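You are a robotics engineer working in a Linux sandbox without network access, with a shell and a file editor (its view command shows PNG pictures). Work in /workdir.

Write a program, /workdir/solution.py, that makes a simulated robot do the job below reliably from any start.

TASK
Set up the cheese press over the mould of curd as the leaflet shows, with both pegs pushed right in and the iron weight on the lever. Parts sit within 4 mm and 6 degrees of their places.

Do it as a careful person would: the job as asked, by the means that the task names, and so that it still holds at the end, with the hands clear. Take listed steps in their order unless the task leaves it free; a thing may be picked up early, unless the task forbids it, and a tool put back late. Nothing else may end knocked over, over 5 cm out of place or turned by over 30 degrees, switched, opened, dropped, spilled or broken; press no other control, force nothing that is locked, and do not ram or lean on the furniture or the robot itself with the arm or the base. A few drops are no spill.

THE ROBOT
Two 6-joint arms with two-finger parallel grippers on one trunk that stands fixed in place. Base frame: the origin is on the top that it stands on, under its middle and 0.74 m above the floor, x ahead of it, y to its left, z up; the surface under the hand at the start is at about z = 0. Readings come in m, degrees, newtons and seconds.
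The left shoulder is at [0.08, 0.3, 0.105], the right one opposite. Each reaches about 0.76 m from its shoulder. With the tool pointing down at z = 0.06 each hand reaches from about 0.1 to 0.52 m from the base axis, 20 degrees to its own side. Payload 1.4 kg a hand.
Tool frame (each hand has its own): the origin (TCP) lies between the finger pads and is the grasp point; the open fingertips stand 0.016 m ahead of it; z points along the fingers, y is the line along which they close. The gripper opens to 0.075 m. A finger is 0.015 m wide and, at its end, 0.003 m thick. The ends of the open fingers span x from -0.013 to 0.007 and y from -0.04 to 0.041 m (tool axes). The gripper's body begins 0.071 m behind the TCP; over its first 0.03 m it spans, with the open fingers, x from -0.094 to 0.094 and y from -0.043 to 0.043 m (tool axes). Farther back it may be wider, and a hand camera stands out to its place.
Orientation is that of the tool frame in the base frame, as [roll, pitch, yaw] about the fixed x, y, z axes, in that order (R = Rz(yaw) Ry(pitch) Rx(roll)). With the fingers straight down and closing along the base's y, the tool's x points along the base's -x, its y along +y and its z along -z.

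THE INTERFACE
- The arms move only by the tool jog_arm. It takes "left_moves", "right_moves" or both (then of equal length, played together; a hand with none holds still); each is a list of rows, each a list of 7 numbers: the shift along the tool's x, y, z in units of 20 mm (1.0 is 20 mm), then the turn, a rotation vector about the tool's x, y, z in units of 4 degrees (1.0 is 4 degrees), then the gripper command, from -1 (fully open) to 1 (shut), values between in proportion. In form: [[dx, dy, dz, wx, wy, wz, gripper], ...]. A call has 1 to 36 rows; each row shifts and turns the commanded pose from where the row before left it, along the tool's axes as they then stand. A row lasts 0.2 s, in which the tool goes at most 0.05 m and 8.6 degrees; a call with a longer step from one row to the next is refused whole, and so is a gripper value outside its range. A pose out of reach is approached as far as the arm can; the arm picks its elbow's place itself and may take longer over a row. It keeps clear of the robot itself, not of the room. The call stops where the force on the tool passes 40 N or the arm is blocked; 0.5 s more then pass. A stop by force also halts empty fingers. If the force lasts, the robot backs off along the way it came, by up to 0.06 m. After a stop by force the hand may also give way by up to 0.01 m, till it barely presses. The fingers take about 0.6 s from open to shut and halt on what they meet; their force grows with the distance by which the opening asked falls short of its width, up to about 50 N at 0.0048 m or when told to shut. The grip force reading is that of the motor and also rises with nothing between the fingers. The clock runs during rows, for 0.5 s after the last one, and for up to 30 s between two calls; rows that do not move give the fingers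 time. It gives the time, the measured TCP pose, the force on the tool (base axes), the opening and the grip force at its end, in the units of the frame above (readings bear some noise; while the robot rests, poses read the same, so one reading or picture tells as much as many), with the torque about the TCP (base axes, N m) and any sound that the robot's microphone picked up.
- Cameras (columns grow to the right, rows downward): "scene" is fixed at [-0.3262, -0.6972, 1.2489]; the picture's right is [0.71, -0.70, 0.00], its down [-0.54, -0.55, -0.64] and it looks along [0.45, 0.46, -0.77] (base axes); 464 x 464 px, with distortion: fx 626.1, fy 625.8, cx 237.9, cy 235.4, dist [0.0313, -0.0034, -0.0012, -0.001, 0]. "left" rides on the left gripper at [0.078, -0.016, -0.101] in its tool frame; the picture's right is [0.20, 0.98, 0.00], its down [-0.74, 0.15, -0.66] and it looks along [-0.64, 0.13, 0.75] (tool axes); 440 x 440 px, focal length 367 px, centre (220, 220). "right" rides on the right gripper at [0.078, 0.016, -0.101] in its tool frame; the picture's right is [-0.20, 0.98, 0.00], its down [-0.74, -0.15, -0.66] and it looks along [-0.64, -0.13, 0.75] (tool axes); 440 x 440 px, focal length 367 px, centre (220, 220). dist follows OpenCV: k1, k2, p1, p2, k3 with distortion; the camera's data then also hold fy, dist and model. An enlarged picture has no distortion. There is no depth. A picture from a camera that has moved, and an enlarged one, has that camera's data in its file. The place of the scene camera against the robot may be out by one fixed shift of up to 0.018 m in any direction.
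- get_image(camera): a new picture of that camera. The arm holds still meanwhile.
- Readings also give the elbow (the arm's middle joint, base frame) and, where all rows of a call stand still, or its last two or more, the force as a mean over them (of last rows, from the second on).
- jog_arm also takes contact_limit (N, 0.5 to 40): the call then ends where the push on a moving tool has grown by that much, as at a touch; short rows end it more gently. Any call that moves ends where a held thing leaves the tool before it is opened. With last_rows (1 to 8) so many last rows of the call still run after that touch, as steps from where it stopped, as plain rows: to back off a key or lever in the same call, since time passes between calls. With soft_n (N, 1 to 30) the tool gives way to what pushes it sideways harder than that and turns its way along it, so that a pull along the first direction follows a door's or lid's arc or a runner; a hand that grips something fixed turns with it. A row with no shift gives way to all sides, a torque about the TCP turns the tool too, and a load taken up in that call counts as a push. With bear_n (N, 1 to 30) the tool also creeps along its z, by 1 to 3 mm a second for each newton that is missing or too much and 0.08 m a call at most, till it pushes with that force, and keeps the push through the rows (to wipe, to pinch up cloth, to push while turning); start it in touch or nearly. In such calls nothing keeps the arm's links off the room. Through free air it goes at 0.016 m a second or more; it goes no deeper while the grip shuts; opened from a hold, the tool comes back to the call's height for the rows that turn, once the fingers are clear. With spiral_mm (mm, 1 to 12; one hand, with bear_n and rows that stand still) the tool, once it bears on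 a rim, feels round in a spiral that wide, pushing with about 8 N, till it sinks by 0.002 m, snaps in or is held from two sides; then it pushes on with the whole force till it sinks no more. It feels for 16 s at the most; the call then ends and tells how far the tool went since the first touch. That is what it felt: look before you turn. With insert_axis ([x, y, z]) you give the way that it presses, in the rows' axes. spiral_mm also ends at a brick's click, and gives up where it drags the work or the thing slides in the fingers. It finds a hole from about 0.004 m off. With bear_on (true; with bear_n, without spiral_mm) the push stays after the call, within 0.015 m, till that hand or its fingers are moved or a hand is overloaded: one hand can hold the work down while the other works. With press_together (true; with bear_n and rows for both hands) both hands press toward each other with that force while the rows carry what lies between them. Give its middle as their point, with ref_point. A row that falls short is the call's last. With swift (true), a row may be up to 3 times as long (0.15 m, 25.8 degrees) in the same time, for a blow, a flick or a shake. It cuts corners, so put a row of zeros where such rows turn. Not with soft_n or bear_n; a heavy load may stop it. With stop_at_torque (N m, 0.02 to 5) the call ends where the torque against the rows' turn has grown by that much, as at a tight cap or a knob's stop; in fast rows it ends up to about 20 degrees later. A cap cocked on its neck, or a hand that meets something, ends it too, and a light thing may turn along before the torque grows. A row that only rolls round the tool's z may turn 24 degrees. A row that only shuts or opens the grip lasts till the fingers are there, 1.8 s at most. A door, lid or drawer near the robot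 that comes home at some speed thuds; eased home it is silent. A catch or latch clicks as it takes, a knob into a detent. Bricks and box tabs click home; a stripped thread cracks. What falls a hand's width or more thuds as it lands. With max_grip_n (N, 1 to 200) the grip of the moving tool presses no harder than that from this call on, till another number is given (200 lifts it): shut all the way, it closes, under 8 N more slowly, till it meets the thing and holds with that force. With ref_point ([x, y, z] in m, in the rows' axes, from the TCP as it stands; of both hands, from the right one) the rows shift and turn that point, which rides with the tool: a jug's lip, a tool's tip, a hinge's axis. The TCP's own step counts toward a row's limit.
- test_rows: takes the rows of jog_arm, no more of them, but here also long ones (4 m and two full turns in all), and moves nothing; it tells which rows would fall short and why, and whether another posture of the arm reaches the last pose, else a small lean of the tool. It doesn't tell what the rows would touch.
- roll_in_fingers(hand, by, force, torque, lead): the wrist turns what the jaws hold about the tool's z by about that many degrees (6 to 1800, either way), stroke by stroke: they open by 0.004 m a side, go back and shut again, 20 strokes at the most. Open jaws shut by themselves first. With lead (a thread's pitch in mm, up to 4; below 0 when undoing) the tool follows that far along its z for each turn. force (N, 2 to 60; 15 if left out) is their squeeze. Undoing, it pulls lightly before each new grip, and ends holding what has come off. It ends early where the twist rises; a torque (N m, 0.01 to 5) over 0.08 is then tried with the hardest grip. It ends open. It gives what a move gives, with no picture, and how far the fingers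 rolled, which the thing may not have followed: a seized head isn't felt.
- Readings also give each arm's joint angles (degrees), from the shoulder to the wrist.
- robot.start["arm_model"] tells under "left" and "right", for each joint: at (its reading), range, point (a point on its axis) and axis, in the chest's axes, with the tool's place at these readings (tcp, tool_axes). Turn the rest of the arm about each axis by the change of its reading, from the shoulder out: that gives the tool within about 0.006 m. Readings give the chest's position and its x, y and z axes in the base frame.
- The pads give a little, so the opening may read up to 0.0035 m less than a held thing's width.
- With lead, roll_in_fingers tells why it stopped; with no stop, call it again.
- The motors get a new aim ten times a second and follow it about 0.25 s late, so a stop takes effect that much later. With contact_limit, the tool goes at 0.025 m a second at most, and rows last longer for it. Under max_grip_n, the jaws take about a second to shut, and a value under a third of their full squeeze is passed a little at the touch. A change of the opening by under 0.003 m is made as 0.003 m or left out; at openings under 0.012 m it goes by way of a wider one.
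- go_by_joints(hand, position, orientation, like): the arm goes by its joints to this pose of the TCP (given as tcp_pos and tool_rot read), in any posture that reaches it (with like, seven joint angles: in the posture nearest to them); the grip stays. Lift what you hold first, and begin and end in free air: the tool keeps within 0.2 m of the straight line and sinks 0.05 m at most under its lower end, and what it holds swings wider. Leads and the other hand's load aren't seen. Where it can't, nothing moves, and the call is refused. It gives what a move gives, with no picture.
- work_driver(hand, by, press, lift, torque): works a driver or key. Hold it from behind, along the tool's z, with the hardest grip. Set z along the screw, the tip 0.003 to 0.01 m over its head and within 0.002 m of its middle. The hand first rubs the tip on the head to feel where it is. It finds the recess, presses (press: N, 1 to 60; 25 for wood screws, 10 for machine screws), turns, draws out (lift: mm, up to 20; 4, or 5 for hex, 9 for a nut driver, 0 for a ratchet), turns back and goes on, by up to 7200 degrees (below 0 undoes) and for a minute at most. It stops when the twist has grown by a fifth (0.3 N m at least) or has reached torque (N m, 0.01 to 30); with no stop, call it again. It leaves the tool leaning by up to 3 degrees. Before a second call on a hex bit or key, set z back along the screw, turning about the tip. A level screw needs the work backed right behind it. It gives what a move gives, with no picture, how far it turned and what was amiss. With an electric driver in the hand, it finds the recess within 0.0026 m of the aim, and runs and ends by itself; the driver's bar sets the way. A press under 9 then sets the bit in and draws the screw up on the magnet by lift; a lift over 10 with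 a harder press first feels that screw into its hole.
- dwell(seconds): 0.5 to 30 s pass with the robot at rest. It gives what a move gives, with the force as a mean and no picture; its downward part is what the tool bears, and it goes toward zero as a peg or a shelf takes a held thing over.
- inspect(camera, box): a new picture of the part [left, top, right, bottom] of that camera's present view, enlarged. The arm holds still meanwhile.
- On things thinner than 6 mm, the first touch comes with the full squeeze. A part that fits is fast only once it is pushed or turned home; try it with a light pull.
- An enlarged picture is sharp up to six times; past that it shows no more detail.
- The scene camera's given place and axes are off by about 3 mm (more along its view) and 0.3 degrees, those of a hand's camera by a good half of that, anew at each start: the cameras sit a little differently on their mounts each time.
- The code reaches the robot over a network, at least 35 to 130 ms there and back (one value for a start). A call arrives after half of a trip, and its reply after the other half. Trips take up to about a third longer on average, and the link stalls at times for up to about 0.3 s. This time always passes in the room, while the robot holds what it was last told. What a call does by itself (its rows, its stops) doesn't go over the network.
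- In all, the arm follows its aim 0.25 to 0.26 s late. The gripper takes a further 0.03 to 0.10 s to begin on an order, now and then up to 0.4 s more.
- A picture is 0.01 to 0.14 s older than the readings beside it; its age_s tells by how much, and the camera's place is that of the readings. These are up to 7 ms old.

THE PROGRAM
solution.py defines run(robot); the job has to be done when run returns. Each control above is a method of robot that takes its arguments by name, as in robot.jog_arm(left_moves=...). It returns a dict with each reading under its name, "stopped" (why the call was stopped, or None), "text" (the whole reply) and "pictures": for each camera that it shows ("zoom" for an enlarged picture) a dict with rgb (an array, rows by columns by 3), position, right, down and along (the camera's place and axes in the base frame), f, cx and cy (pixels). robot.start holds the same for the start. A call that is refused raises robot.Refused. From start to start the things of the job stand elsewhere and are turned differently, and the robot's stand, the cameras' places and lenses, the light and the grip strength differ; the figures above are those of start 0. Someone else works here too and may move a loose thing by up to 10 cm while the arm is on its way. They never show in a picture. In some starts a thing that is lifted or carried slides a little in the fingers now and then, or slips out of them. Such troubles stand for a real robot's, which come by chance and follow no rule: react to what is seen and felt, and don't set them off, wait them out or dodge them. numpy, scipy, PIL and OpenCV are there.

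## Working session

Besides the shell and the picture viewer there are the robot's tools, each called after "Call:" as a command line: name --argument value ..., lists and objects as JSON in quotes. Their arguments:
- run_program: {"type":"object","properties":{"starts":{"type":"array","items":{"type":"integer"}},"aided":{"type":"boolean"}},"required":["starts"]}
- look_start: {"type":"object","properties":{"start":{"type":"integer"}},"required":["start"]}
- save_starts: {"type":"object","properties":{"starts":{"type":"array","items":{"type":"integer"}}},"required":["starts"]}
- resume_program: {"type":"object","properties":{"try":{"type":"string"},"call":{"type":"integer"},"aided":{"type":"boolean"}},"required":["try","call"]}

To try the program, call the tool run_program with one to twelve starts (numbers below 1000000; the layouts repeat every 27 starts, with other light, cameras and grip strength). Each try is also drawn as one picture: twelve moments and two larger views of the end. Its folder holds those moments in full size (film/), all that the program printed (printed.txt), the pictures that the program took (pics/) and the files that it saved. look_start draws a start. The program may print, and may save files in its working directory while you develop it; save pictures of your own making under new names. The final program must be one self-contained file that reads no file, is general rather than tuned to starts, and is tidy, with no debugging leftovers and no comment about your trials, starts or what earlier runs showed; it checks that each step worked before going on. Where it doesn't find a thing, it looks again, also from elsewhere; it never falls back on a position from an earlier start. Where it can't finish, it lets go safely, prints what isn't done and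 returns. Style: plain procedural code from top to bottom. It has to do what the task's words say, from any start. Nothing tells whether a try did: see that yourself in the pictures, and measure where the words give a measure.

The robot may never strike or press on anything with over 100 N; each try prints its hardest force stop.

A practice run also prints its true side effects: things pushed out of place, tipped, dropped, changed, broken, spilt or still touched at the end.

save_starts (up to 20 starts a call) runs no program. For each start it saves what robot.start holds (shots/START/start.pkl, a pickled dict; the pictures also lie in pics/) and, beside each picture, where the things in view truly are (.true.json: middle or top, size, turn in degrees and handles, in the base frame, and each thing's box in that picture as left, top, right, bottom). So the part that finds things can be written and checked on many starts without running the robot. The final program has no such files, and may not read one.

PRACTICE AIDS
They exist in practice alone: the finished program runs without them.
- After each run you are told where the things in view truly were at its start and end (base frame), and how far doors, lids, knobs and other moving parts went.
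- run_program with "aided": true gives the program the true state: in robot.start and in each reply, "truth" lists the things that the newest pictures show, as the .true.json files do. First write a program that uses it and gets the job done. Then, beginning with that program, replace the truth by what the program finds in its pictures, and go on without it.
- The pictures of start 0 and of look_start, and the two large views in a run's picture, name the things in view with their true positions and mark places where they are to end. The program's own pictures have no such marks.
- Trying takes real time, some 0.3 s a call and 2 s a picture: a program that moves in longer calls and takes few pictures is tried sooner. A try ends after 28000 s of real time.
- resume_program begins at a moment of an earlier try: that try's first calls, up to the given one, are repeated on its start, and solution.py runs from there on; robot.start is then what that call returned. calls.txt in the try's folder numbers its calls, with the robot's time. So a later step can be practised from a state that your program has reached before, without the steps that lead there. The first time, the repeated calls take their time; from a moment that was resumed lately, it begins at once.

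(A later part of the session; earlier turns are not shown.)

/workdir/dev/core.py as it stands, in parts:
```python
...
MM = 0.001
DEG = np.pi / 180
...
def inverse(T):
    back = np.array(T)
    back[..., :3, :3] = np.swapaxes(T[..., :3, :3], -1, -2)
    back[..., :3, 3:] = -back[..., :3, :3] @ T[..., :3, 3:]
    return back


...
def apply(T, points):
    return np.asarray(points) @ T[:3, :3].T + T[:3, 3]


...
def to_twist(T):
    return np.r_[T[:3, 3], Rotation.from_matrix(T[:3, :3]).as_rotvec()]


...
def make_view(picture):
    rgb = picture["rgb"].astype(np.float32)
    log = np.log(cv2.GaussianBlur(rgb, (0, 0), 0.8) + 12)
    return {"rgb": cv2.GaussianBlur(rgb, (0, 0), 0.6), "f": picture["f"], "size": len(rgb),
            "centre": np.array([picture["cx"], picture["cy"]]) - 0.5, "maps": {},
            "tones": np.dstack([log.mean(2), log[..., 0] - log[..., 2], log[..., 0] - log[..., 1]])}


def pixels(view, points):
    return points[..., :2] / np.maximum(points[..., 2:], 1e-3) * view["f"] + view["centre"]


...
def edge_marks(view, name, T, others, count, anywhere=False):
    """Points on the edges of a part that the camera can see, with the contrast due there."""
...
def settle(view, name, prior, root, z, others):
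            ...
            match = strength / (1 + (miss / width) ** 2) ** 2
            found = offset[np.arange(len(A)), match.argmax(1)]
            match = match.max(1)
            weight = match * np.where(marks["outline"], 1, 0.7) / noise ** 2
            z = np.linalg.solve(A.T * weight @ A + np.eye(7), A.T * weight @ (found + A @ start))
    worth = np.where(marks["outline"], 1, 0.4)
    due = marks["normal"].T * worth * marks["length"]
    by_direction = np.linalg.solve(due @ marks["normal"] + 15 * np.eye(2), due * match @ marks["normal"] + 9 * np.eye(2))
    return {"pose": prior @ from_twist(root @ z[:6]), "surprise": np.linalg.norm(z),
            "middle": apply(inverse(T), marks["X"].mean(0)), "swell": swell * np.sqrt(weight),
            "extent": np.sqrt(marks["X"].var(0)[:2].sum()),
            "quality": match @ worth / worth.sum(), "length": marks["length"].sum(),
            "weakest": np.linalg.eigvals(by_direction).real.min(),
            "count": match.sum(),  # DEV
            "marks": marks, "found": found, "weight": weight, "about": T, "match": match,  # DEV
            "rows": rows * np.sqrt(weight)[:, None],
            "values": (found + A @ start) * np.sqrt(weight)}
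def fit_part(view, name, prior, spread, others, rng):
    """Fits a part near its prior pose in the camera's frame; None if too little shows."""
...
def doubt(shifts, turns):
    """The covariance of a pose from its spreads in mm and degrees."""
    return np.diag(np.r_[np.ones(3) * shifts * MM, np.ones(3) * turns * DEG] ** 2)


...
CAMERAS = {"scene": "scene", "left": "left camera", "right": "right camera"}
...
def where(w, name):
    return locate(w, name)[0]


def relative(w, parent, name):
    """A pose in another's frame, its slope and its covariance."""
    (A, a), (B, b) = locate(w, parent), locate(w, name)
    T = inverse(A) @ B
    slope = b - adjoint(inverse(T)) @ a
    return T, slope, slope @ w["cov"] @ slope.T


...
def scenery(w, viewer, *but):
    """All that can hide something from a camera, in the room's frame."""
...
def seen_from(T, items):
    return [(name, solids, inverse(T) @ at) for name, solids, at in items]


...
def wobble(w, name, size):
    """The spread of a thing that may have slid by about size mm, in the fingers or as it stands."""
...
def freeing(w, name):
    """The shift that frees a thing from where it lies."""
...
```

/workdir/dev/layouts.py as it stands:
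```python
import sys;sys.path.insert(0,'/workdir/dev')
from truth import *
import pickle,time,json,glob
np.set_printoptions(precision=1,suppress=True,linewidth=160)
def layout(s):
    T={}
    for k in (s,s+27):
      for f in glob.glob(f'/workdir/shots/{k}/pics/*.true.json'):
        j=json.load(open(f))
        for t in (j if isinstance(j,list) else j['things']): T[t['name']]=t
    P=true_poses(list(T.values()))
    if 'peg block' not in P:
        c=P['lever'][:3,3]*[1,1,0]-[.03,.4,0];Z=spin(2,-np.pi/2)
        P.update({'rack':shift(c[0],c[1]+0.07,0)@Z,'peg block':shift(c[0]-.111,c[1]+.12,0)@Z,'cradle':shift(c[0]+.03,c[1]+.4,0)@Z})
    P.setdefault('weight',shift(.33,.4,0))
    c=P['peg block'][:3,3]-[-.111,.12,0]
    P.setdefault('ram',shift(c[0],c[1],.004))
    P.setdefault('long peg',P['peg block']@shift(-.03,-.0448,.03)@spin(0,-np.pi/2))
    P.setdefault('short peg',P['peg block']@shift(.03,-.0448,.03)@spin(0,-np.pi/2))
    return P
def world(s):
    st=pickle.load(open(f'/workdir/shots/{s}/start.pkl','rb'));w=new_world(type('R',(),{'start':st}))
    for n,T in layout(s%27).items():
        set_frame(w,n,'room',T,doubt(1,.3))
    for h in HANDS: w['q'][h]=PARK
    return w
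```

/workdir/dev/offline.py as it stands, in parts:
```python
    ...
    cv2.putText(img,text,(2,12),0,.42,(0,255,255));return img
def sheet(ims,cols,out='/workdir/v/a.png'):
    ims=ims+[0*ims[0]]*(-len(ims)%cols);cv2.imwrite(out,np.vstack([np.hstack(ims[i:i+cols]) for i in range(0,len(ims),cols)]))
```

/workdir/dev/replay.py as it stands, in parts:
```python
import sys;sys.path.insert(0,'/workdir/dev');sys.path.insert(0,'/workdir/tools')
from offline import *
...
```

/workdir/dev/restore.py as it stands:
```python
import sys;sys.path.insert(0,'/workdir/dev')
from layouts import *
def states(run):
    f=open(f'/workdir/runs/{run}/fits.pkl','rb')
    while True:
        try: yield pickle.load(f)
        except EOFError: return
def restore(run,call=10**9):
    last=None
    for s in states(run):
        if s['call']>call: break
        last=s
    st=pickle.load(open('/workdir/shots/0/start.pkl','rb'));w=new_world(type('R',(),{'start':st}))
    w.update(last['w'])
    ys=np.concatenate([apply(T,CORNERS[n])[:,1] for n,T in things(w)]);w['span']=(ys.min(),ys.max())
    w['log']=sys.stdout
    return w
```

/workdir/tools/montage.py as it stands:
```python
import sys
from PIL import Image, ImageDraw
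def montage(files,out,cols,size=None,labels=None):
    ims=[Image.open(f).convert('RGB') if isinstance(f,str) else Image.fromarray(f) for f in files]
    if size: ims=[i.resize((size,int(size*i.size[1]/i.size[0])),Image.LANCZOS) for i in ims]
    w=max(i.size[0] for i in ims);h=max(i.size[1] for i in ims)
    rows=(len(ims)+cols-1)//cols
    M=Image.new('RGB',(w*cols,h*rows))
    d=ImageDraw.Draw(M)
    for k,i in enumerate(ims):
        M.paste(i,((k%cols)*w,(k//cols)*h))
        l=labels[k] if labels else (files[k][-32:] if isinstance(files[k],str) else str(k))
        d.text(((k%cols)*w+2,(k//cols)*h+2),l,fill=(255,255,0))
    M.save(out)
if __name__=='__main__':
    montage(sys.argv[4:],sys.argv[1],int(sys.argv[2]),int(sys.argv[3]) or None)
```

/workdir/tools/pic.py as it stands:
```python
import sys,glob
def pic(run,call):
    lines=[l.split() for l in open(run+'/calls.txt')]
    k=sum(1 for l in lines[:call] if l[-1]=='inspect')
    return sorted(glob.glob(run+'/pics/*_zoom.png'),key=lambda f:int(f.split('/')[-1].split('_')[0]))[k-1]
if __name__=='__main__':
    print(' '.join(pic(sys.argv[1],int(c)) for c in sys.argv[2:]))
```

```bash
cd /workdir && export OMP_NUM_THREADS=1 OPENBLAS_NUM_THREADS=1; cat > dev/refit1.py <<'EOF'
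import sys;sys.path.insert(0,'/workdir/dev');sys.path.insert(0,'/workdir/tools')
from restore import *
from pic import pic
np.set_printoptions(precision=1,suppress=True,linewidth=170)
def again(run,call,name):
    s=[s for s in states(run) if s['call']==call and s['name']==name][0]
    w=restore(run,call);w.update(s['w'])
    rgb=cv2.imread(pic('/workdir/runs/'+run,call))[...,::-1]
    view=make_view({'rgb':rgb,'f':s['f'],'cx':s['centre'][0]+.5,'cy':s['centre'][1]+.5});view['camera']=s['camera']
    return w,view,s
def draw_fit(view,X,match=None):
    img=np.clip(view['rgb'],0,255).astype(np.uint8)[...,::-1].copy()
    for k,(u,v) in enumerate(pixels(view,X)):
        if 0<=u<view['size']-1 and 0<=v<view['size']-1: cv2.circle(img,(int(round(u)),int(round(v))),1,(0,255,0) if match is not None and match[k]>.4 else (255,0,255),-1)
    return img
if __name__=='__main__':
    run,call,name=sys.argv[1],int(sys.argv[2]),sys.argv[3]
    w,view,s=again(run,call,name);cam=CAMERAS[view['camera']]
    T=relative(w,cam,name)[0];others=seen_from(where(w,cam),scenery(w,view['camera'],name))
    print('sd',np.sqrt(np.diag(s['spread']))/np.repeat([MM,DEG],3))
    imgs=[draw_fit(view,edge_marks(view,name,T,others,260)['X'])]
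    for size in (0,0,3,4,12):
        f=fit_part(view,name,T,1.5*(s['spread']+wobble(w,name,size))+doubt(.3,.1),others,w['rng'])
        print(size,'q%.2f weak%.2f s%.1f n%d'%(f['quality'],f['weakest'],f['surprise'],f['length']),to_twist(inverse(T)@f['pose'])/np.repeat([MM,DEG],3))
        imgs.append(draw_fit(view,apply(f['pose']@inverse(f['about']),f['marks']['X']),f['match']))
    cv2.imwrite('/workdir/v/a.png',np.vstack([np.hstack(imgs[:3]),np.hstack(imgs[3:])]))
EOF
python3 dev/refit1.py 027_start26 1140 "drilled post"
```

```text
sd [1.1 1.1 0.9 0.2 0.2 0.2]
0 q0.57 weak0.18 s1.4 n1386 [-0.7  0.7 -0.7  0.1  0.   0.1]
0 q0.57 weak0.16 s1.4 n1381 [-0.7  0.7 -0.7  0.1  0.   0.1]
3 q0.68 weak0.21 s1.9 n1359 [ 0.2 -0.2 -0.1  0.1  0.2 -3.3]
4 q0.63 weak0.15 s2.5 n972 [ 2.4 -0.2 -2.3  0.3  4.4 -3.4]
12 q0.70 weak0.37 s1.8 n981 [12.5 -0.6  1.2  0.3  8.3 -3.4]
```

View /workdir/v/a.png

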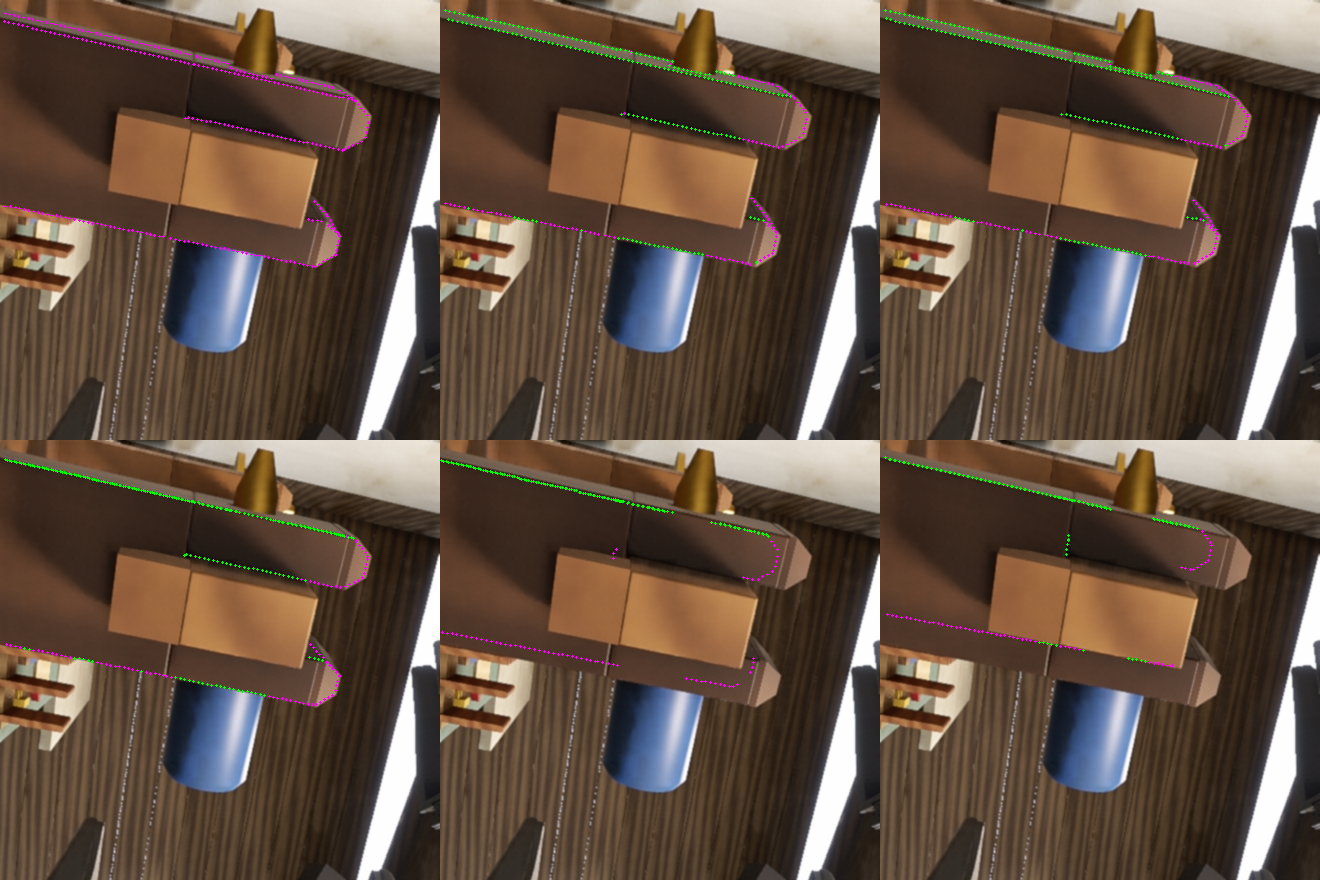

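```bash
cd /workdir && sed -n 168,212p src/p8b_search.py; echo ...; sed -n 238,460p src/p8b_search.py | grep -v "# DEV"
```

```text
    balls = np.c_[apply(where(w, name), inner_points(name)), np.zeros(16)]
    return (room_to_things(balls[:, None], obstacles(things(w, name, "leaflet"))) < 0.002).mean() > 0.3


def weigh(w, view, name, wanted=0.7):
    """Fits a thing in a draft. Tells how well its edges and its colour match a view and what
    share of its outline shows; the match is worth less if that is under the wanted share."""
    dev_record(w, view, name)  # DEV
    fit, parent = fit_in(w, view, name, 0), w["frames"][name][0]
    if not fit or fit["length"] < 150:
        return NOTHING
    believe(w, view, name, fit)
    camera = where(w, CAMERAS[view["camera"]])
    others = seen_from(camera, scenery(w, view["camera"], name))
    T, uv = inverse(camera) @ where(w, name), pixel_grid(view, 5)
    holder = [item for item in others if item[0] in ("table", parent)]
    shown, whole = ({key: value[marks["outline"]] for key, value in marks.items()} for marks in
                    (edge_marks(view, name, T, others, 150), edge_marks(view, name, T, holder, 150, True)))
    _, stuff, owner = cast(others + [(name, SHAPES[name], T)], rays_through(view, uv))
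    u, v = uv[(owner == name) & (stuff == SHAPES[name][0]["stuff"])].T
    if len(u) < 20 or min(len(shown["X"]), len(whole["X"])) < 12 or (parent == "room" and clashes(w, name)):
        return NOTHING
    weights = rarity(shown, whole)
    support = np.average(edge_support(view, shown, pixels(view, shown["X"]), 2), None, weights)
    stuffs = ("wood", "dark") if name in POSTS else (SHAPES[name][0]["stuff"],)
    tint = min(likeness(view["tints"][v, u], *stuffs).mean() / 0.55, 1)
    share = min(weights.sum() / rarity(whole, whole).sum(), 1)
    match = (fit["quality"] - 0.1 * max(fit["surprise"] - 3.5, 0)) * max(support, 0) * tint
    dev_weigh(w, view, name, fit, match, support, tint, share)  # DEV
    return {"match": match, "share": share, "worth": match * min(share / wanted, 1), "draft": w,
            "tint": np.median(view["tints"][v, u], 0)}


def best_of(guesses):
    return max(guesses, key=lambda guess: guess["worth"], default=NOTHING)


def close_up(w, camera, name):
    """An enlarged view of where a thing is thought to be; None if it wouldn't show."""
    square = window(w, camera, name, CORNERS[name])
    if square and marks_due(w, camera, square, name)["length"].sum() > 150:
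        return tinted(w, snap(w, camera, square))
    return None


...

def guesses(w, view, name, level):
    """Weighs the places where a thing may be in a view: its homes, the table, the top of the
    base, and leaning or lying on other things."""
    camera, poses = view["camera"], rests(name)
    for trial in homes(w, name):
        close = close_up(trial, camera, name)
        yield [weigh(trial, close, name, 0.25)] if close else []
    raised = [moved(T, 0.046 * UP) for T in poses]
    searches = [] if level == USUAL and name in ("ram", "long peg", "short peg") else [(poses[:1], TABLE_AREA)]
    if level == LYING and name in SEATS and "base" in w["frames"]:
        searches += [(raised, (where(w, "base")[:2, 3], 0.17))]
    if level >= LYING:
        searches += [(poses[1:], TABLE_AREA)]
    if level == FALLEN:
        searches += [(raised, TABLE_AREA), (leaning(name), TABLE_AREA)]
    for poses, area in searches:
        found = [pair for pair in candidates(w, view, name, poses, area) if pair[0] > 0.14]
        for T in unlike(found, name, 3, 0.04, np.inf):
            close, middle = close_up(supposing(w, camera, name, T, LYING), camera, name), apply(T, MIDDLE[name])
            near = candidates(w, close, name, poses, (middle[:2], 0.03)) if close else []
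            yield [weigh(supposing(w, camera, name, U, level), close, name) for U in unlike(near, name, 4, 0.01, 0.3)]


def accept(w, name, guess):
    w.update({key: guess["draft"][key] for key in ("frames", "cov", "errors")})
    w["tints"].setdefault(name, []).append(guess["tint"])


def find_in(w, camera, names, level):
    """Searches a camera's view for things; tells which were found."""
    view, found = tinted(w, snap(w, camera)), []
    for name in names:
        best = NOTHING
        for some in guesses(w, view, name, level):
            best = best_of([best] + some)
            if best["worth"] > 1.5 * FOUND:
                break
        if best["worth"] > FOUND:
            accept(w, name, best)
            w["faith"][name], w["lead"][name] = min(best["worth"] - DOUBTED, 0.7 * SURE), 0.02
            found.append(name)
        elif best["worth"] > 0.1 and best["match"] > DOUBTED:
            w["hints"].append(apply(where(best["draft"], name), MIDDLE[name]))
    return found


def nearness(point, reach):
    return np.exp(-((CELLS - point)[:, :2] ** 2).sum(1) / reach ** 2)


def still_unseen(w, camera, unseen, spot):
    """How much each cell of the table is worth another look, after a look toward a spot."""
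    hidden = 0.9 - 0.7 * nearness(spot, 0.15)
    unseen = unseen * np.where(in_sight(w, camera, CELLS), 0.5 if camera == "scene" else 0.25, hidden)
    while w["hints"]:
        near = nearness(w["hints"].pop(), 0.1)
        unseen += 2 * unseen.max() * near * 0.2 ** w["hinted"]
        w["hinted"] += near
    return unseen / unseen.max()


def forget(w, name):
    """Drops a thing that isn't where it was thought to be, unless it is a part of what is built."""
    if w["done"] and name in w["done"] + ["base"]:
        return
    for other, (parent, _) in list(w["frames"].items()):
        if parent == name:
            forget(w, other)
    for key in ("frames", "tints", "faith"):
        w[key].pop(name)


def turned_round(w, name):
    """A draft with a thing turned the other way that it may seem to stand."""
    w, middle = draft(w), shift(*MIDDLE[name])
    rehang(w, name, w["frames"][name][0], wobble(w, name, 1), middle @ spin(2, RIVALS[name]) @ inverse(middle))
    return w


def confirm(w, camera, name):
    """Checks a find from another side, and forgets one that isn't there."""
    view, T = close_up(w, camera, name), where(w, name)
    if view is None:
        return
    middle, about = apply(T, MIDDLE[name]), adjoint(shift(*-MIDDLE[name]))[:3]
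    blur = np.sqrt(np.trace(about @ relative(w, CAMERAS[camera], name)[2] @ about.T))
    drafts = [draft(w)]
    if blur > 0.012:
        found = candidates(w, view, name, [moved(T, -middle * [1, 1, 0])], (middle[:2], 2 * blur + 0.02))
        found = [(score, U) for score, U in found if gap(T, U)[1] < 12 * DEG and score > 0.16]
        drafts = [aimed(w, camera, name, U) for U in unlike(found, name, 3, 0.015, np.inf)]
    rivals = [turned_round(trial, name) for trial in drafts if name in RIVALS]
    guess, rival = (best_of([weigh(trial, view, name) for trial in some]) for some in (drafts, rivals))
    if guess["match"] < 1.5 * FOUND and guess["share"] > 0.4 and blur < 0.012:
        trial = draft(w)
        loosen(trial, name, wobble(w, name, 4))
        freer = weigh(trial, view, name)
        guess = freer if freer["match"] > guess["match"] + 0.15 else guess
    if rivals:
        w["lead"][name] += (guess["match"] - rival["match"]) * min(guess["share"], rival["share"]) ** 2
        if w["lead"][name] < 0:
            guess, w["lead"][name] = rival, -w["lead"][name]
    if guess["worth"] > FOUND if blur > 0.012 else guess["match"] > DOUBTED + 0.05:
        accept(w, name, guess)
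    elif blur > 0.012:
        return
    w["faith"][name] = min(w["faith"][name] + (guess["match"] - DOUBTED) * guess["share"] ** 2, 2 * SURE)
    if w["faith"][name] < 0:
        forget(w, name)


def look_from_above(w, points, weights):
    """Takes a hand's camera high over the points that weigh most, and checks all that it sees."""
    near = np.exp(-((points[:, None] - points) ** 2).sum(-1) / 0.15 ** 2)
    spot = points[np.argmax(near @ weights * weights ** 0.2)]
    hand = overlook(w, spot, points, weights)
    for name in SEARCH_ORDER:
        if name in w["frames"] and name not in w["astray"] and not holder_of(w, name):
            confirm(w, hand, name)
    return hand, spot


def missing(w):
    return [name for name in SEARCH_ORDER if name not in w["frames"]]


def sort_posts(w):
    """Names the posts by their wood: the drilled one is the darker."""
    drilled, plain = (np.mean(w["tints"][post], 0) @ (1, 3, -3) if post in w["frames"] else 0.85 for post in POSTS)
    if drilled > plain:
        names = dict(zip(POSTS, POSTS[::-1]))
        for key in ("frames", "block", "tints", "faith", "lead"):
            w[key] = {names.get(name, name): value for name, value in w[key].items()}


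def tour(w, looks, level):
    """Looks over the table till each thing is found and has been seen from more than one side."""
    find_in(w, "scene", missing(w), level)
    unseen, patience = still_unseen(w, "scene", 1, np.zeros(3)), dict.fromkeys(SEARCH_ORDER, 1.0)
    for _ in range(looks):
        sort_posts(w)
        unsure = [name for name in SEARCH_ORDER if w["faith"].get(name, 1) < SURE and patience[name] > 0.3]
        if not unsure and not missing(w):
            break
        middle = np.mean([T[1, 3] for _, T in things(w)] + [0])
        points = np.vstack([CELLS] + [apply(where(w, name), inner_points(name) * (1.1, 1.1, 1)) for name in unsure])
        weights = np.r_[unseen * np.exp(-((CELLS[:, 1] - middle) / 0.62) ** 4) * bool(missing(w)),
                        np.repeat([2 * patience[name] for name in unsure], 16)]
        hand, spot = look_from_above(w, points, weights)
        for name, seen in zip(unsure, in_sight(w, hand, points[len(CELLS):]).reshape(-1, 16)):
            patience[name] *= 0.95 - 0.35 * seen.mean()
        for name in find_in(w, hand, missing(w), level):
            patience[name] = 1.0
            confirm(w, "scene", name)
        unseen = still_unseen(w, hand, unseen, spot)


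def find_all(w):
    """Finds the things: first as they usually stand, then however they may lie."""
    tour(w, 7, USUAL)
    tour(w, 22, LYING)
    sort_posts(w)
    sideways = np.concatenate([apply(T, CORNERS[name])[:, 1] for name, T in things(w)] + [[0]])
    w["span"] = sideways.min(), sideways.max()
    w["cov"] *= 2


def survey(w, name, looks):
    """Measures a thing with the free hands' cameras from so many sides, or more till it is sure
    to be there; False if it isn't."""
    w["floor"] = 0.0
    for hand in sorted(2 * HANDS, key=lambda hand: gap(shift(*shoulder(hand)), where(w, name))[0]):
        if name in w["frames"] and not w["held"][hand] and (looks > 0 or w["faith"][name] < SURE):
            make_way(w, hand)
            w["opening"][hand] = OPEN
            if watch(w, hand, [name], CORNERS[name], lead_doubt(w, name, MIDDLE[name], "room", 0)):
                confirm(w, hand, name)
                look_round(w, hand)
                looks -= 1
    return w["faith"].get(name, 0) > 0.8 * SURE


def find_anew(w, camera, name):
    """Searches a camera's view for a thing, and keeps the find only if other views bear it out."""
    if not find_in(w, camera, [name], FALLEN):
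        return False
    sure = survey(w, name, 2)
    if not sure and name in w["frames"]:
        forget(w, name)
    return sure


def seek(w, name):
    """Looks for a thing that isn't where it was: from where the cameras are, then from above."""
    middle = where(w, name)[:3, 3] if name in w["frames"] else (0.36, 0, 0)
    unseen, w["hinted"] = 1 / (1 + (np.linalg.norm((CELLS - middle)[:, :2], axis=1) / 0.15) ** 3), 0
    if any(find_anew(w, camera, name) for camera in CAMERAS):
        return True
    for attempt in range(14):
        for hand in HANDS:
            if not w["held"][hand] and where(w, hand)[2, 3] < TALLEST:
                rise(w, hand)
        w["floor"], camera = TALLEST, "scene"
        if attempt:
            camera, spot = look_from_above(w, CELLS, unseen)
        else:
            for hand in HANDS:
                make_way(w, hand)
        if find_anew(w, camera, name):
            return True
        unseen = still_unseen(w, camera, unseen, spot if attempt else np.zeros(3))
    w["floor"] = 0.0
    return False
```

```bash
cd /workdir && for r in 5 20; do echo == $r; awk '$1>280 && $1<325' runs/027_start$r/log.txt | grep -a -v "   fit\|weigh\|TRUTH" | cut -c1-120 | head -16; done; echo; awk '$1>325 && $1<830' runs/027_start5/log.txt | grep -a -v "   fit\|weigh\|confirm\|SHORT\|at grasp\|lift\|drive" | cut -c1-130 | awk '{k=$3" "$4; if(k!=p||$3!="path")print; p=k}' | head -70
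```

```text
== 5
 287.4   167 arrived right [ 0.2 -0.1  0.1 -0.3  0.6 -0.1]
 287.4   167 path left 0.04 3
 292.4   167 arrived left [ 0.3 -0.4 -0.  -0.3  0.1  0.2]
 297.1   167 at grasp 0.45 [0.5 0.2 0.8 0.1 0.1 0. ] [-0.2  0.1 -0.3]
 299.5   167 at grasp 0.2 [-1.7 -0.1  0.4 -0.1 -0.3 -0. ] [ 1.7 -0.5 -2.8]
 304.7   167 at grasp 0 [-0.5 -0.5  1.   0.1 -0.1 -0. ] [-1.4  0.7  1.3]
 306.7   167 closed 4.5 57.0
 309.9   167 lift [-0.5  0.5 -0.6 -0.1  0.1  0. ] [-1.8  0.5  2.9] 4.5
 311.7   167 lift [ 1.3 -0.9  0.9  0.4 -0.   0. ] [-2.3  0.6  3. ] 4.5
 311.7   168 ROUTE mould 4.0 0 0
 311.7   168 PUT IN mould left [ 0.5 -0.4 -0.8] [45.4 15.7 94.6 29.1 92.5  3.6]
 311.7   169 path left 0.04 4
 315.4   169 STOPPED stopped in row 7 (left hand): the held thing left the tool; the commanded pose is now the measured 
 315.4   169 LOST mould
 321.0   169 SEEK mould
 321.0   178 find scene mould 0.11 WRONG 641mm 72d
== 20
 285.2   296 RESULT dish [-0.1  1.  -0.2  0.1  0.1  0.4] True
 285.2   297 ROUTE mould 2.0 0 0
 285.2   297 TAKE mould left [-16.3 -37.2  66.6] [ 0.5 -0.1 -0.9] 0
 285.2   297 path right 0.04 2
 293.6   297 arrived right [-0.2  0.3 -0.  -0.8 -0.3  0.1]
 293.6   297 path left 0.04 2
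 299.2   297 arrived left [-0.  -0.5  0.2 -0.2  0.  -0. ]
 302.3   298 at grasp 0.45 [-0.8  0.2 -0.1  0.2 -0.1  0.1] [ 1.3 -0.3 -2.4]
 303.8   298 at grasp 0.2 [ 0.2  0.1 -1.2 -0.2 -0.1  0. ] [ 1.8 -0.3 -3.2]
 306.5   298 at grasp 0 [ 0.9  0.1  0.4  0.1  0.1 -0.1] [ 1.3 -0.2 -2.4]
 308.5   298 closed 4.0 60.2
 311.7   298 lift [-0.7 -0.2  0.8  0.2  0.2 -0. ] [-2.1  0.9  4. ] 4.0
 313.4   298 lift [ 1.3 -1.2  0.7  0.1 -0.2 -0.1] [-2.4  1.   3.9] 3.8
 313.4   299 ROUTE mould 4.0 0 0
 313.4   299 PUT IN mould left [ 0.4 -0.4 -0.9] [ 52.1   6.3 101.3  36.9  92.1  11.7]
 313.4   300 path left 0.04 3

 359.9   201 path left 0.04 2
 359.9   210 find scene mould 0.07 WRONG 408mm 88d
 359.9   211 overlook [550.  80.  20.] [(np.float64(18.5), 21), (np.float64(18.9), 34)] 42.69
 359.9   211 path left 0.04 2
 359.9   211 path right 0.04 2
 377.9   211 arrived right [-0.2  0.7 -0.9  0.6  0.5 -0.4]
 377.9   213 find right mould 0.73 ok 1mm 3d
 377.9   213 path right 0.04 2
 386.8   213 arrived right [ 0.1 -0.3  0.  -0.3  0.6  0. ]
 386.8   213 watch left ['mould'] 40 4.37 [1.5 1.6 1.9]
 386.8   213 path left 0.04 2
 386.8   214 watch left ['mould'] 40 4.37 [1.6 1.6 1.8]
 386.8   214 path left 0.04 2
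 386.8   215 watch right ['mould'] 25 4.37 [2.  2.2 2.3]
 386.8   215 path right 0.04 2
 397.5   215 arrived right [-0.3  0.1  1.1 -0.6 -0.3 -0.2]
 397.5   216 path left 0.04 2
 397.5   216 watch right ['mould'] 16 3.04 [1. 1. 1.]
 397.5   216 path right 0.04 2
 402.5   216 arrived right [-0.3 -0.6 -0.8  1.   0.1  0.2]
 402.5   217 ROUTE mould 2.0 0 0
 402.5   217 TAKE mould left [-6.1 40.1 66.6] [ 0.5 -0.  -0.9] 0
 402.5   217 path right 0.04 2
 408.9   217 arrived right [ 0.3 -0.5  1.  -0.6 -0.2 -0.3]
 408.9   217 path left 0.04 2
 408.9   218 ROUTE mould 2.0 0 0
 408.9   218 TAKE mould left [ 4.5 40.3 66.6] [ 0.5 -0.1 -0.9] 0
 408.9   218 path left 0.04 2
 408.9   219 ROUTE mould 2.0 0 0
 408.9   219 TAKE mould left [-16.3  37.2  66.6] [ 0.5  0.1 -0.9] 0
 408.9   219 path left 0.04 2
 408.9   220 ROUTE mould 2.0 0 0
 408.9   220 TAKE mould left [24.  32.7 66.6] [ 0.3 -0.4 -0.9] 0
 408.9   220 path left 0.04 2
 408.9   220 ROUTE mould 2.0 0 0
 408.9   220 TAKE mould left [-16.9 -37.   65.4] [ 0.6 -0.2 -0.8] 0
 408.9   220 path left 0.04 2
 408.9   221 ROUTE mould 2.0 0 0
 408.9   221 TAKE mould left [-32.7  24.   66.6] [ 0.4  0.3 -0.9] 0
 408.9   221 path left 0.04 2
 408.9   222 ROUTE mould 2.0 0 0
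 408.9   222 TAKE mould left [-25.9 -31.3  65.4] [ 0.5 -0.3 -0.8] 0
 408.9   222 path left 0.04 2
 408.9   223 ROUTE mould 2.0 0 0
 408.9   223 TAKE mould left [-38.1 -14.2  65.4] [ 0.3 -0.6 -0.8] 0
 408.9   223 path left 0.04 2
 408.9   224 ROUTE mould 2.0 0 0
 408.9   224 TAKE mould left [ 23.5 -33.2  65.4] [ 0.5  0.4 -0.8] 0
 408.9   224 path left 0.04 2
 408.9   225 ROUTE mould 2.0 0 0
 408.9   225 TAKE mould left [-16.9  37.   65.4] [ 0.6  0.2 -0.8] 0
 408.9   225 path left 0.04 2
 408.9   226 ROUTE mould 2.0 0 0
 408.9   226 TAKE mould left [-32.7 -24.   66.6] [ 0.3 -0.4 -0.9] 0
 408.9   226 path left 0.04 2
 408.9   227 ROUTE mould 1.99 0 0
 408.9   227 TAKE mould left [37.  16.9 65.4] [ 0.1 -0.6 -0.8] 0
 408.9   227 path left 0.04 2
 408.9   228 ROUTE mould 2.0 0 0
 408.9   228 TAKE mould left [-38.1  14.2  65.4] [ 0.3  0.5 -0.8] 0
 408.9   228 path left 0.04 2
 408.9   228 ROUTE mould 1.8 0 0
 408.9   228 TAKE mould left [-5.2 40.1 67.6] [ 0.3 -0.  -0.9] 0
 408.9   229 path left 0.04 2
 428.2   229 arrived left [ 0.2 -1.  -1.6 -1.1 -1.4  0.5]
 443.8   229 closed 4.0 57.1
 451.4   230 ROUTE mould 3.3 0 0
 451.4   230 PUT IN mould left [ 0.3 -0.1 -0.9] [45.6 32.8 63.7 63.7 95.9 18. ]
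 451.4   230 path left 0.04 4
 456.0   230 STOPPED stopped in row 13 (left hand): the held thing left the tool; the commanded pose is now the measured one
```

```bash
cd /workdir && awk '$1>1290 && $1<1380' runs/027_start2/log.txt | grep -a "drive\|CAUGHT\|LEVEL\|line up" | cut -c1-100 | head -50; awk '$1>1520 && $1<1600' runs/027_start20/log.txt | grep -a -v "   fit\|path\|arrived" | cut -c1-120 | head -30
```

```text
1290.3   340 line up short peg [44.1  1.2] 0.53
1291.4   340 line up short peg [43.1  0.3] 0.51
1314.3   342 LEVEL [0.9 0.8 5.3] [ 0.5  4.5 -0. ] [-2.1 -1.3 -1.2]
1318.1   342 LEVEL [ 0.2 -0.1 -0.9] [-0.3 -0.2 -0.1] [-3.1 -1.3  1.2]
1319.8   342 line up short peg [45.9  1.2] 0.61
1321.5   342 line up short peg [41.4  1.7] 0.64
1323.5   343 line up short peg [40.1  0.3] 0.65
1323.5   343 drive [40.1  0.3] 1.6 [ 4.  -5.5  0. ] 0.2
1324.9   343 drive [35.9  2.6] 3.0 [ 5.4 -7.5  0.2] 0.4
1324.9   343 CAUGHT short peg
1328.8   343 line up short peg [49.  1.] 0.6
1331.6   343 line up short peg [44.6  0.5] 0.7
1331.6   343 LEVEL [0.2 0.4 0. ] [-0.1 -0.3 -0.1] [-3.8 -1.7  1.1]
1333.5   343 line up short peg [45.8  0.6] 0.55
1334.7   344 line up short peg [43.9  1.5] 0.58
1335.9   344 line up short peg [41.1  1.8] 0.61
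1339.4   344 line up short peg [40.7  2.5] 0.67
1342.9   344 line up short peg [42.   0.4] 0.7
1342.9   344 drive [42.   0.4] -0.2 [ 2.  -3.2  0.1] 0.1
1344.3   344 drive [38.1  2.6] 2.7 [ 5.  -7.1  0.3] 0.4
1344.3   344 CAUGHT short peg
1348.0   344 line up short peg [49.5  0.1] 0.65
1349.2   345 line up short peg [47.4  2. ] 0.62
1352.7   345 line up short peg [41.1  2.3] 0.75
1356.2   345 line up short peg [44.1  1.4] 0.77
1359.6   345 line up short peg [43.8  1.1] 0.78
1359.6   345 LEVEL [0.2 0.4 0.9] [ 0.1 -0.4 -0.1] [-3.8 -1.7  0.9]
1361.4   346 line up short peg [46.6  1. ] 0.53
1362.6   346 line up short peg [44.5  1.2] 0.54
1363.8   346 line up short peg [41.2  2.5] 0.62
1367.3   346 line up short peg [40.9  2.2] 0.69
1370.0   346 line up short peg [40.   1.1] 0.7
1370.0   346 drive [40.   1.1] 0.4 [ 2.6 -4.  -0.2] 0.3
1371.3   346 drive [35.3  2.5] 2.8 [ 5.2 -7.4  0.1] 0.4
1371.3   346 CAUGHT short peg
1535.5   495 at grasp 0.45 [ 0.8  1.   0.5  0.  -0.1 -0. ] [ 0.8 -2.  -0.7]
1537.0   495 at grasp 0.2 [ 1.1  0.3 -1.2 -0.1  0.1 -0.3] [ 0.3 -1.  -0.7]
1538.9   495 at grasp 0 [-0.6 -0.5  0.   0.2  0.1 -0.1] [ 0.5 -1.4 -0.7]
1540.9   495 closed 16.6 59.6
1545.5   495 lift [-1.7 -0.4 -0.6  0.3 -0.2 -0.1] [-1.5  3.3  0.6] 16.6
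1547.3   495 lift [ 1.5  0.5  1.3 -0.   0.6  0.2] [-1.8  4.   2.1] 16.6
1548.4   495 lift [17.5 -0.3  3.7 -0.2  1.1 -0. ] [-7.1 13.7  6.6] 16.6
1548.4   495 STUCK short peg
1550.8   495 lift [ 5.1 -1.7  3.4  0.2  0.9  0.2] [-4.4  5.5  4. ] 16.6
1550.8   495 STUCK short peg
1553.1   495 lift [ 4.5  1.   3.7 -0.5  0.9  0.1] [-5.2  7.6  3.9] 16.6
1553.1   495 STUCK short peg
1557.2   495 lift [ 3.2  0.2  0.1 -0.1  0.1 -0.1] [-5.   5.4  3.5] 16.6
1559.0   495 lift [12.3 -0.3  3.4 -0.5  2.1  0.2] [-9.  12.1  6. ] 16.6
1559.0   495 STUCK short peg
1561.5   495 lift [ 8.2  1.5  1.4 -0.3  1.7  0.5] [-5.2  5.1  3.8] 16.6
1561.5   495 STUCK short peg
1568.2   511 ROUTE short peg 0.28 0 0
1568.2   511 TAKE short peg right [  5.4  -5.4 -20.8] [ 0.5  0.6 -0.6] 0
```

```bash
cd /workdir && export OMP_NUM_THREADS=1; grep -a "SHORT" runs/027_start5/log.txt | head -1 | cut -c1-420; grep -a "TAKE short peg" runs/027_start20/log.txt runs/026_start20/log.txt | cut -c1-140; awk '$1>1534 && $1<1570' runs/027_start20/log.txt | grep -a "fit" | cut -c1-80 | tail -8; cat /tmp/near.py; awk '$2>1544 && $2<1552' runs/027_start20/calls.txt
```

```text
 359.9   201 SHORT left hand would fall short: row 1 (row 1: joint 4 at its end (1 is at the shoulder); short by 0.005 m and 2.0 degrees; another posture of the arm reaches the last pose)
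runs/027_start20/log.txt:1506.3   494 TAKE short peg left [ -7.3  -4.2 -16.4] [ 0.2 -0.9 -0.5] 0
runs/027_start20/log.txt:1568.2   511 TAKE short peg right [  5.4  -5.4 -20.8] [ 0.5  0.6 -0.6] 0
runs/027_start20/log.txt:1667.0   531 TAKE short peg left [-10.9   0.  -13.8] [ 0.1  0.3 -0.9] 0
runs/026_start20/log.txt:1230.4   424 TAKE short peg left [ -7.3  -4.2 -16.4] [ 0.2 -0.9 -0.5] 0
runs/026_start20/log.txt:1291.3   443 TAKE short peg right [  7.4  -7.4 -24.5] [ 0.4  0.7 -0.6] 0
runs/026_start20/log.txt:1401.4   469 TAKE short peg left [ -6.1   0.  -22. ] [ 0.6 -0.3 -0.8] 0
runs/026_start20/log.txt:1451.2   481 TAKE short peg left [ -9.1   0.  -26.2] [ 0.4 -0.2 -0.9] 0
1568.2   495    fit 1232 scene cradle q0.63 s0.4 n295 
1568.2   495    fit 1232 scene drilled post q0.67 s0.2 n202 
1568.2   495    fit 1232 scene plain post q0.66 s0.2 n163 
1568.2   495    fit 1232 scene rack q0.80 s0.3 n222 
1568.2   496    fit 1232 scene rail q0.72 s0.3 n237 
1568.2   496    fit 1232 scene mould q0.61 s0.8 n94 
1568.2   496    fit 1232 scene dish q0.74 s3.3 n76 
1568.2   496    fit 1232 scene weight q0.74 s0.2 n114 
import sys;sys.path.insert(0,'/workdir/dev')
from restore import *
np.set_printoptions(precision=0,suppress=True)
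run,call,hand=sys.argv[1],int(sys.argv[2]),sys.argv[3]
off=np.array(eval(sys.argv[4]))*MM   # tool-frame shift from the pose at that call
w=restore(run,call)
T=where(w,hand)@shift(*off); q=reading_for(w,hand,T)
print('q',q/DEG,'LOW',LOW/DEG,'HIGH',HIGH/DEG, 'T',T[:3,3]*1000)
hb=hand_balls(hand,w['width'][hand]); ab=arm_balls(arm_pose(w,hand,q)[1])
B=np.vstack([placed(T,hb),ab]); L=np.vstack([hb,ab*0])
out=[]
for n,P in things(w):
    d=room_to_things(B[:,None],obstacles([(n,P)]))
    for k in np.argsort(d)[:2]: out.append((round(d[k]*1000,1),n,int(k),L[k]*1000))
d=B[:,2]-B[:,3];k=d.argmin();out.append((round(d[k]*1000,1),'table',k,L[k]*1000))
for o in sorted(out,key=lambda o:o[0])[:7]: print(o)
print('other arm',room_between(B,body_balls(w,OTHER[hand],w['q'][OTHER[hand]]))*1000,'stand',room_between(B,stand_balls(OTHER[hand]))*1000)
1211 1544.7 s jog_arm
1212 1545.5 s jog_arm
1213 1547.3 s jog_arm
1214 1548.4 s jog_arm
1215 1549.6 s jog_arm
1216 1550.8 s jog_arm
```

```bash
cd /workdir && export OMP_NUM_THREADS=1; cat > /tmp/s20.py <<'EOF'
import sys;sys.path.insert(0,'/workdir/dev')
from restore import *
np.set_printoptions(precision=1,suppress=True,linewidth=170)
w=restore('027_start20',1210)
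P=where(w,'short peg');print(P[:3,3]*1000,P[:3,2],'by',freeing(w,'short peg')*1000)
print([ (s['call']) for s in states('027_start20') if 1195<s['call']<1232 and s['name']=='short peg'])
T=where(w,'left');print(T[:3,3]*1000,T[:3,:3].T,w['q']['left']/DEG)
EOF
python3 /tmp/s20.py; python3 /tmp/near.py 027_start20 1210 left "(-30,0,31)";python3 /tmp/near.py 027_start20 1210 left "(30,0,31)"; ls runs/027_start20/film | head -20
```

```text
[ 310.5 -356.1   30.1] [1. 0. 0.] by [-47.4  -0.4  -0.1]
[1199, 1200, 1203, 1230]
[ 288.1 -322.4   48.7] [[ 1.   0.2  0.1]
 [-0.  -0.5  0.9]
 [ 0.2 -0.9 -0.5]] [ 75.2  47.6  83.6 -17.1  87.8 -94.7]
q [ 79.  55.  75. -15.  91. -93.] LOW [-148.  -88.   24.  -88.    2. -118.] HIGH [173. 118. 175.  88. 178. 118.] T [ 265. -353.   30.]
(np.float64(0.7), 'table', np.int64(1), array([  0., -22.,  12.,   4.]))
(np.float64(19.5), 'short peg', 3, array([  2., -24.,   2.,   5.]))
(np.float64(19.8), 'short peg', 2, array([ 2., 24.,  2.,  5.]))
(np.float64(27.3), 'base', 44, array([  85.,  -17., -109.,   20.]))
(np.float64(30.6), 'peg block', 44, array([  85.,  -17., -109.,   20.]))
(np.float64(36.5), 'peg block', 3, array([  2., -24.,   2.,   5.]))
(np.float64(39.4), 'base', 53, array([  60.,  -14., -112.,   10.]))
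other arm 49.33576541382507 stand 28.989379608332477
q [ 72.  55.  71. -12.  85. -96.] LOW [-148.  -88.   24.  -88.    2. -118.] HIGH [173. 118. 175.  88. 178. 118.] T [ 324. -344.   38.]
(np.float64(-13.0), 'peg block', 25, array([ -4., -32., -60.,  13.]))
(np.float64(-12.0), 'peg block', 19, array([ -4., -31., -42.,  12.]))
(np.float64(8.7), 'table', np.int64(1), array([  0., -22.,  12.,   4.]))
(np.float64(12.7), 'short peg', 5, array([ -9., -24.,   1.,   5.]))
(np.float64(13.1), 'short peg', 4, array([-9., 24.,  1.,  5.]))
(np.float64(28.9), 'base', 44, array([  85.,  -17., -109.,   20.]))
(np.float64(40.6), 'base', 53, array([  60.,  -14., -112.,   10.]))
other arm 111.09602255301145 stand 83.37929346990869
00_0s.png
01_63s.png
02_110s.png
03_190s.png
04_343s.png
05_472s.png
06_722s.png
07_950s.png
08_1178s.png
09_1450s.png
10_1699s.png
11_2032s.png
```

```bash
cd /workdir && export OMP_NUM_THREADS=1; for s in "(-30,0,-6)" "(-40,0,-8)" "(-47,0,-9)"; do python3 /tmp/near.py 027_start20 1210 left "$s" | sed -n '2,4p;$p'; done; sed -n 1,20p src/p3_paths.py; grep -a -h "SHORT" runs/02[3-7]*/log.txt | grep -a -v "at its end" | cut -c14-220 | sort | uniq -c | head
```

```text
(np.float64(18.6), 'table', np.int64(1), array([  0., -22.,  12.,   4.]))
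(np.float64(31.0), 'base', 44, array([  85.,  -17., -109.,   20.]))
(np.float64(33.5), 'short peg', 1, array([  0., -22.,  12.,   4.]))
other arm 54.98922764368337 stand 21.177231199960623
(np.float64(18.2), 'table', np.int64(1), array([  0., -22.,  12.,   4.]))
(np.float64(30.6), 'base', 44, array([  85.,  -17., -109.,   20.]))
(np.float64(41.3), 'short peg', 1, array([  0., -22.,  12.,   4.]))
other arm 45.73279717382565 stand 11.16144337689108
(np.float64(17.8), 'table', np.int64(1), array([  0., -22.,  12.,   4.]))
(np.float64(30.2), 'base', 44, array([  85.,  -17., -109.,   20.]))
(np.float64(47.1), 'short peg', 1, array([  0., -22.,  12.,   4.]))
other arm 39.48043628260013 stand 4.229804627578437
# ---------------------------------------------------------------- keeping clear

def row_of_balls(a, b, count):
    return np.linspace(a, b, count) * MM


FINGER_BALLS = np.array([(0, 1.5, 12, 4), (2, 3, 2, 5), (-9, 3, 1, 5), (1, 4, -10, 6),
                         (-12, 4, -11, 7), (-23, 4, -13, 6), (-1, 6, -24, 8), (-18, 6, -25, 9),
                         (-36, 6, -27, 8), (-4, 10, -42, 12), (-28, 10, -42, 12),
                         (-52, 10, -44, 12), (-4, 11, -60, 13), (-30, 11, -60, 13),
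                         (-58, 11, -58, 13), (-82, 11, -58, 14)]) * MM
LINK_BALLS = {1: row_of_balls((0, 0, 40, 45), (0, 0, 264, 50), 6),
              2: row_of_balls((-55, 0, 10, 45), (-60, 0, 245, 42), 7),
              3: np.array([(-40, 0, 35, 42), (-62, 0, 74, 40), (0, 0, 45, 38)]) * MM}
TRUNK_BALLS = np.vstack([row_of_balls((0, 0, 30, 60), (-150, 0, 520, 40), 9),
                         row_of_balls((-150, 0, 580, 40), (-100, 0, 800, 80), 4)])
WALL, TALLEST, BORDER = 0.73, 0.25, 0.22
LEVERS = np.array([0.5, 0.5, 0.4, 0.3, 0.25, 0.15])
```

```bash
cd /workdir && export OMP_NUM_THREADS=1; for s in "(0,0,31)" "(-30,0,25)" "(-47,0,22)"; do python3 /tmp/near.py 027_start20 1210 left "$s" | sed -n '1,6p;$p'; done; python3 tools/montage.py v/a.png 3 520 $(python3 tools/pic.py runs/027_start20 1203 1230 1232)
```

```text
q [ 75.  55.  73. -14.  88. -95.] LOW [-148.  -88.   24.  -88.    2. -118.] HIGH [173. 118. 175.  88. 178. 118.] T [ 294. -349.   34.]
(np.float64(4.7), 'table', np.int64(1), array([  0., -22.,  12.,   4.]))
(np.float64(7.0), 'peg block', 3, array([  2., -24.,   2.,   5.]))
(np.float64(8.2), 'peg block', 1, array([  0., -22.,  12.,   4.]))
(np.float64(9.3), 'short peg', 1, array([  0., -22.,  12.,   4.]))
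(np.float64(9.7), 'short peg', 0, array([ 0., 22., 12.,  4.]))
other arm 80.07988302064588 stand 55.576078786209806
q [ 79.  53.  77. -16.  91. -93.] LOW [-148.  -88.   24.  -88.    2. -118.] HIGH [173. 118. 175.  88. 178. 118.] T [ 264. -348.   33.]
(np.float64(3.6), 'table', np.int64(1), array([  0., -22.,  12.,   4.]))
(np.float64(20.8), 'short peg', 1, array([  0., -22.,  12.,   4.]))
(np.float64(21.0), 'short peg', 0, array([ 0., 22., 12.,  4.]))
(np.float64(26.0), 'base', 44, array([  85.,  -17., -109.,   20.]))
(np.float64(36.3), 'peg block', 44, array([  85.,  -17., -109.,   20.]))
other arm 50.977970846809704 stand 27.525205043266734
q [ 80.  53.  78. -17.  92. -92.] LOW [-148.  -88.   24.  -88.    2. -118.] HIGH [173. 118. 175.  88. 178. 118.] T [ 246. -348.   32.]
(np.float64(2.8), 'table', np.int64(1), array([  0., -22.,  12.,   4.]))
(np.float64(25.0), 'base', 44, array([  85.,  -17., -109.,   20.]))
(np.float64(35.9), 'peg block', 44, array([  85.,  -17., -109.,   20.]))
(np.float64(36.2), 'short peg', 3, array([  2., -24.,   2.,   5.]))
(np.float64(36.3), 'short peg', 2, array([ 2., 24.,  2.,  5.]))
other arm 35.03270047666494 stand 12.469035369919071
```

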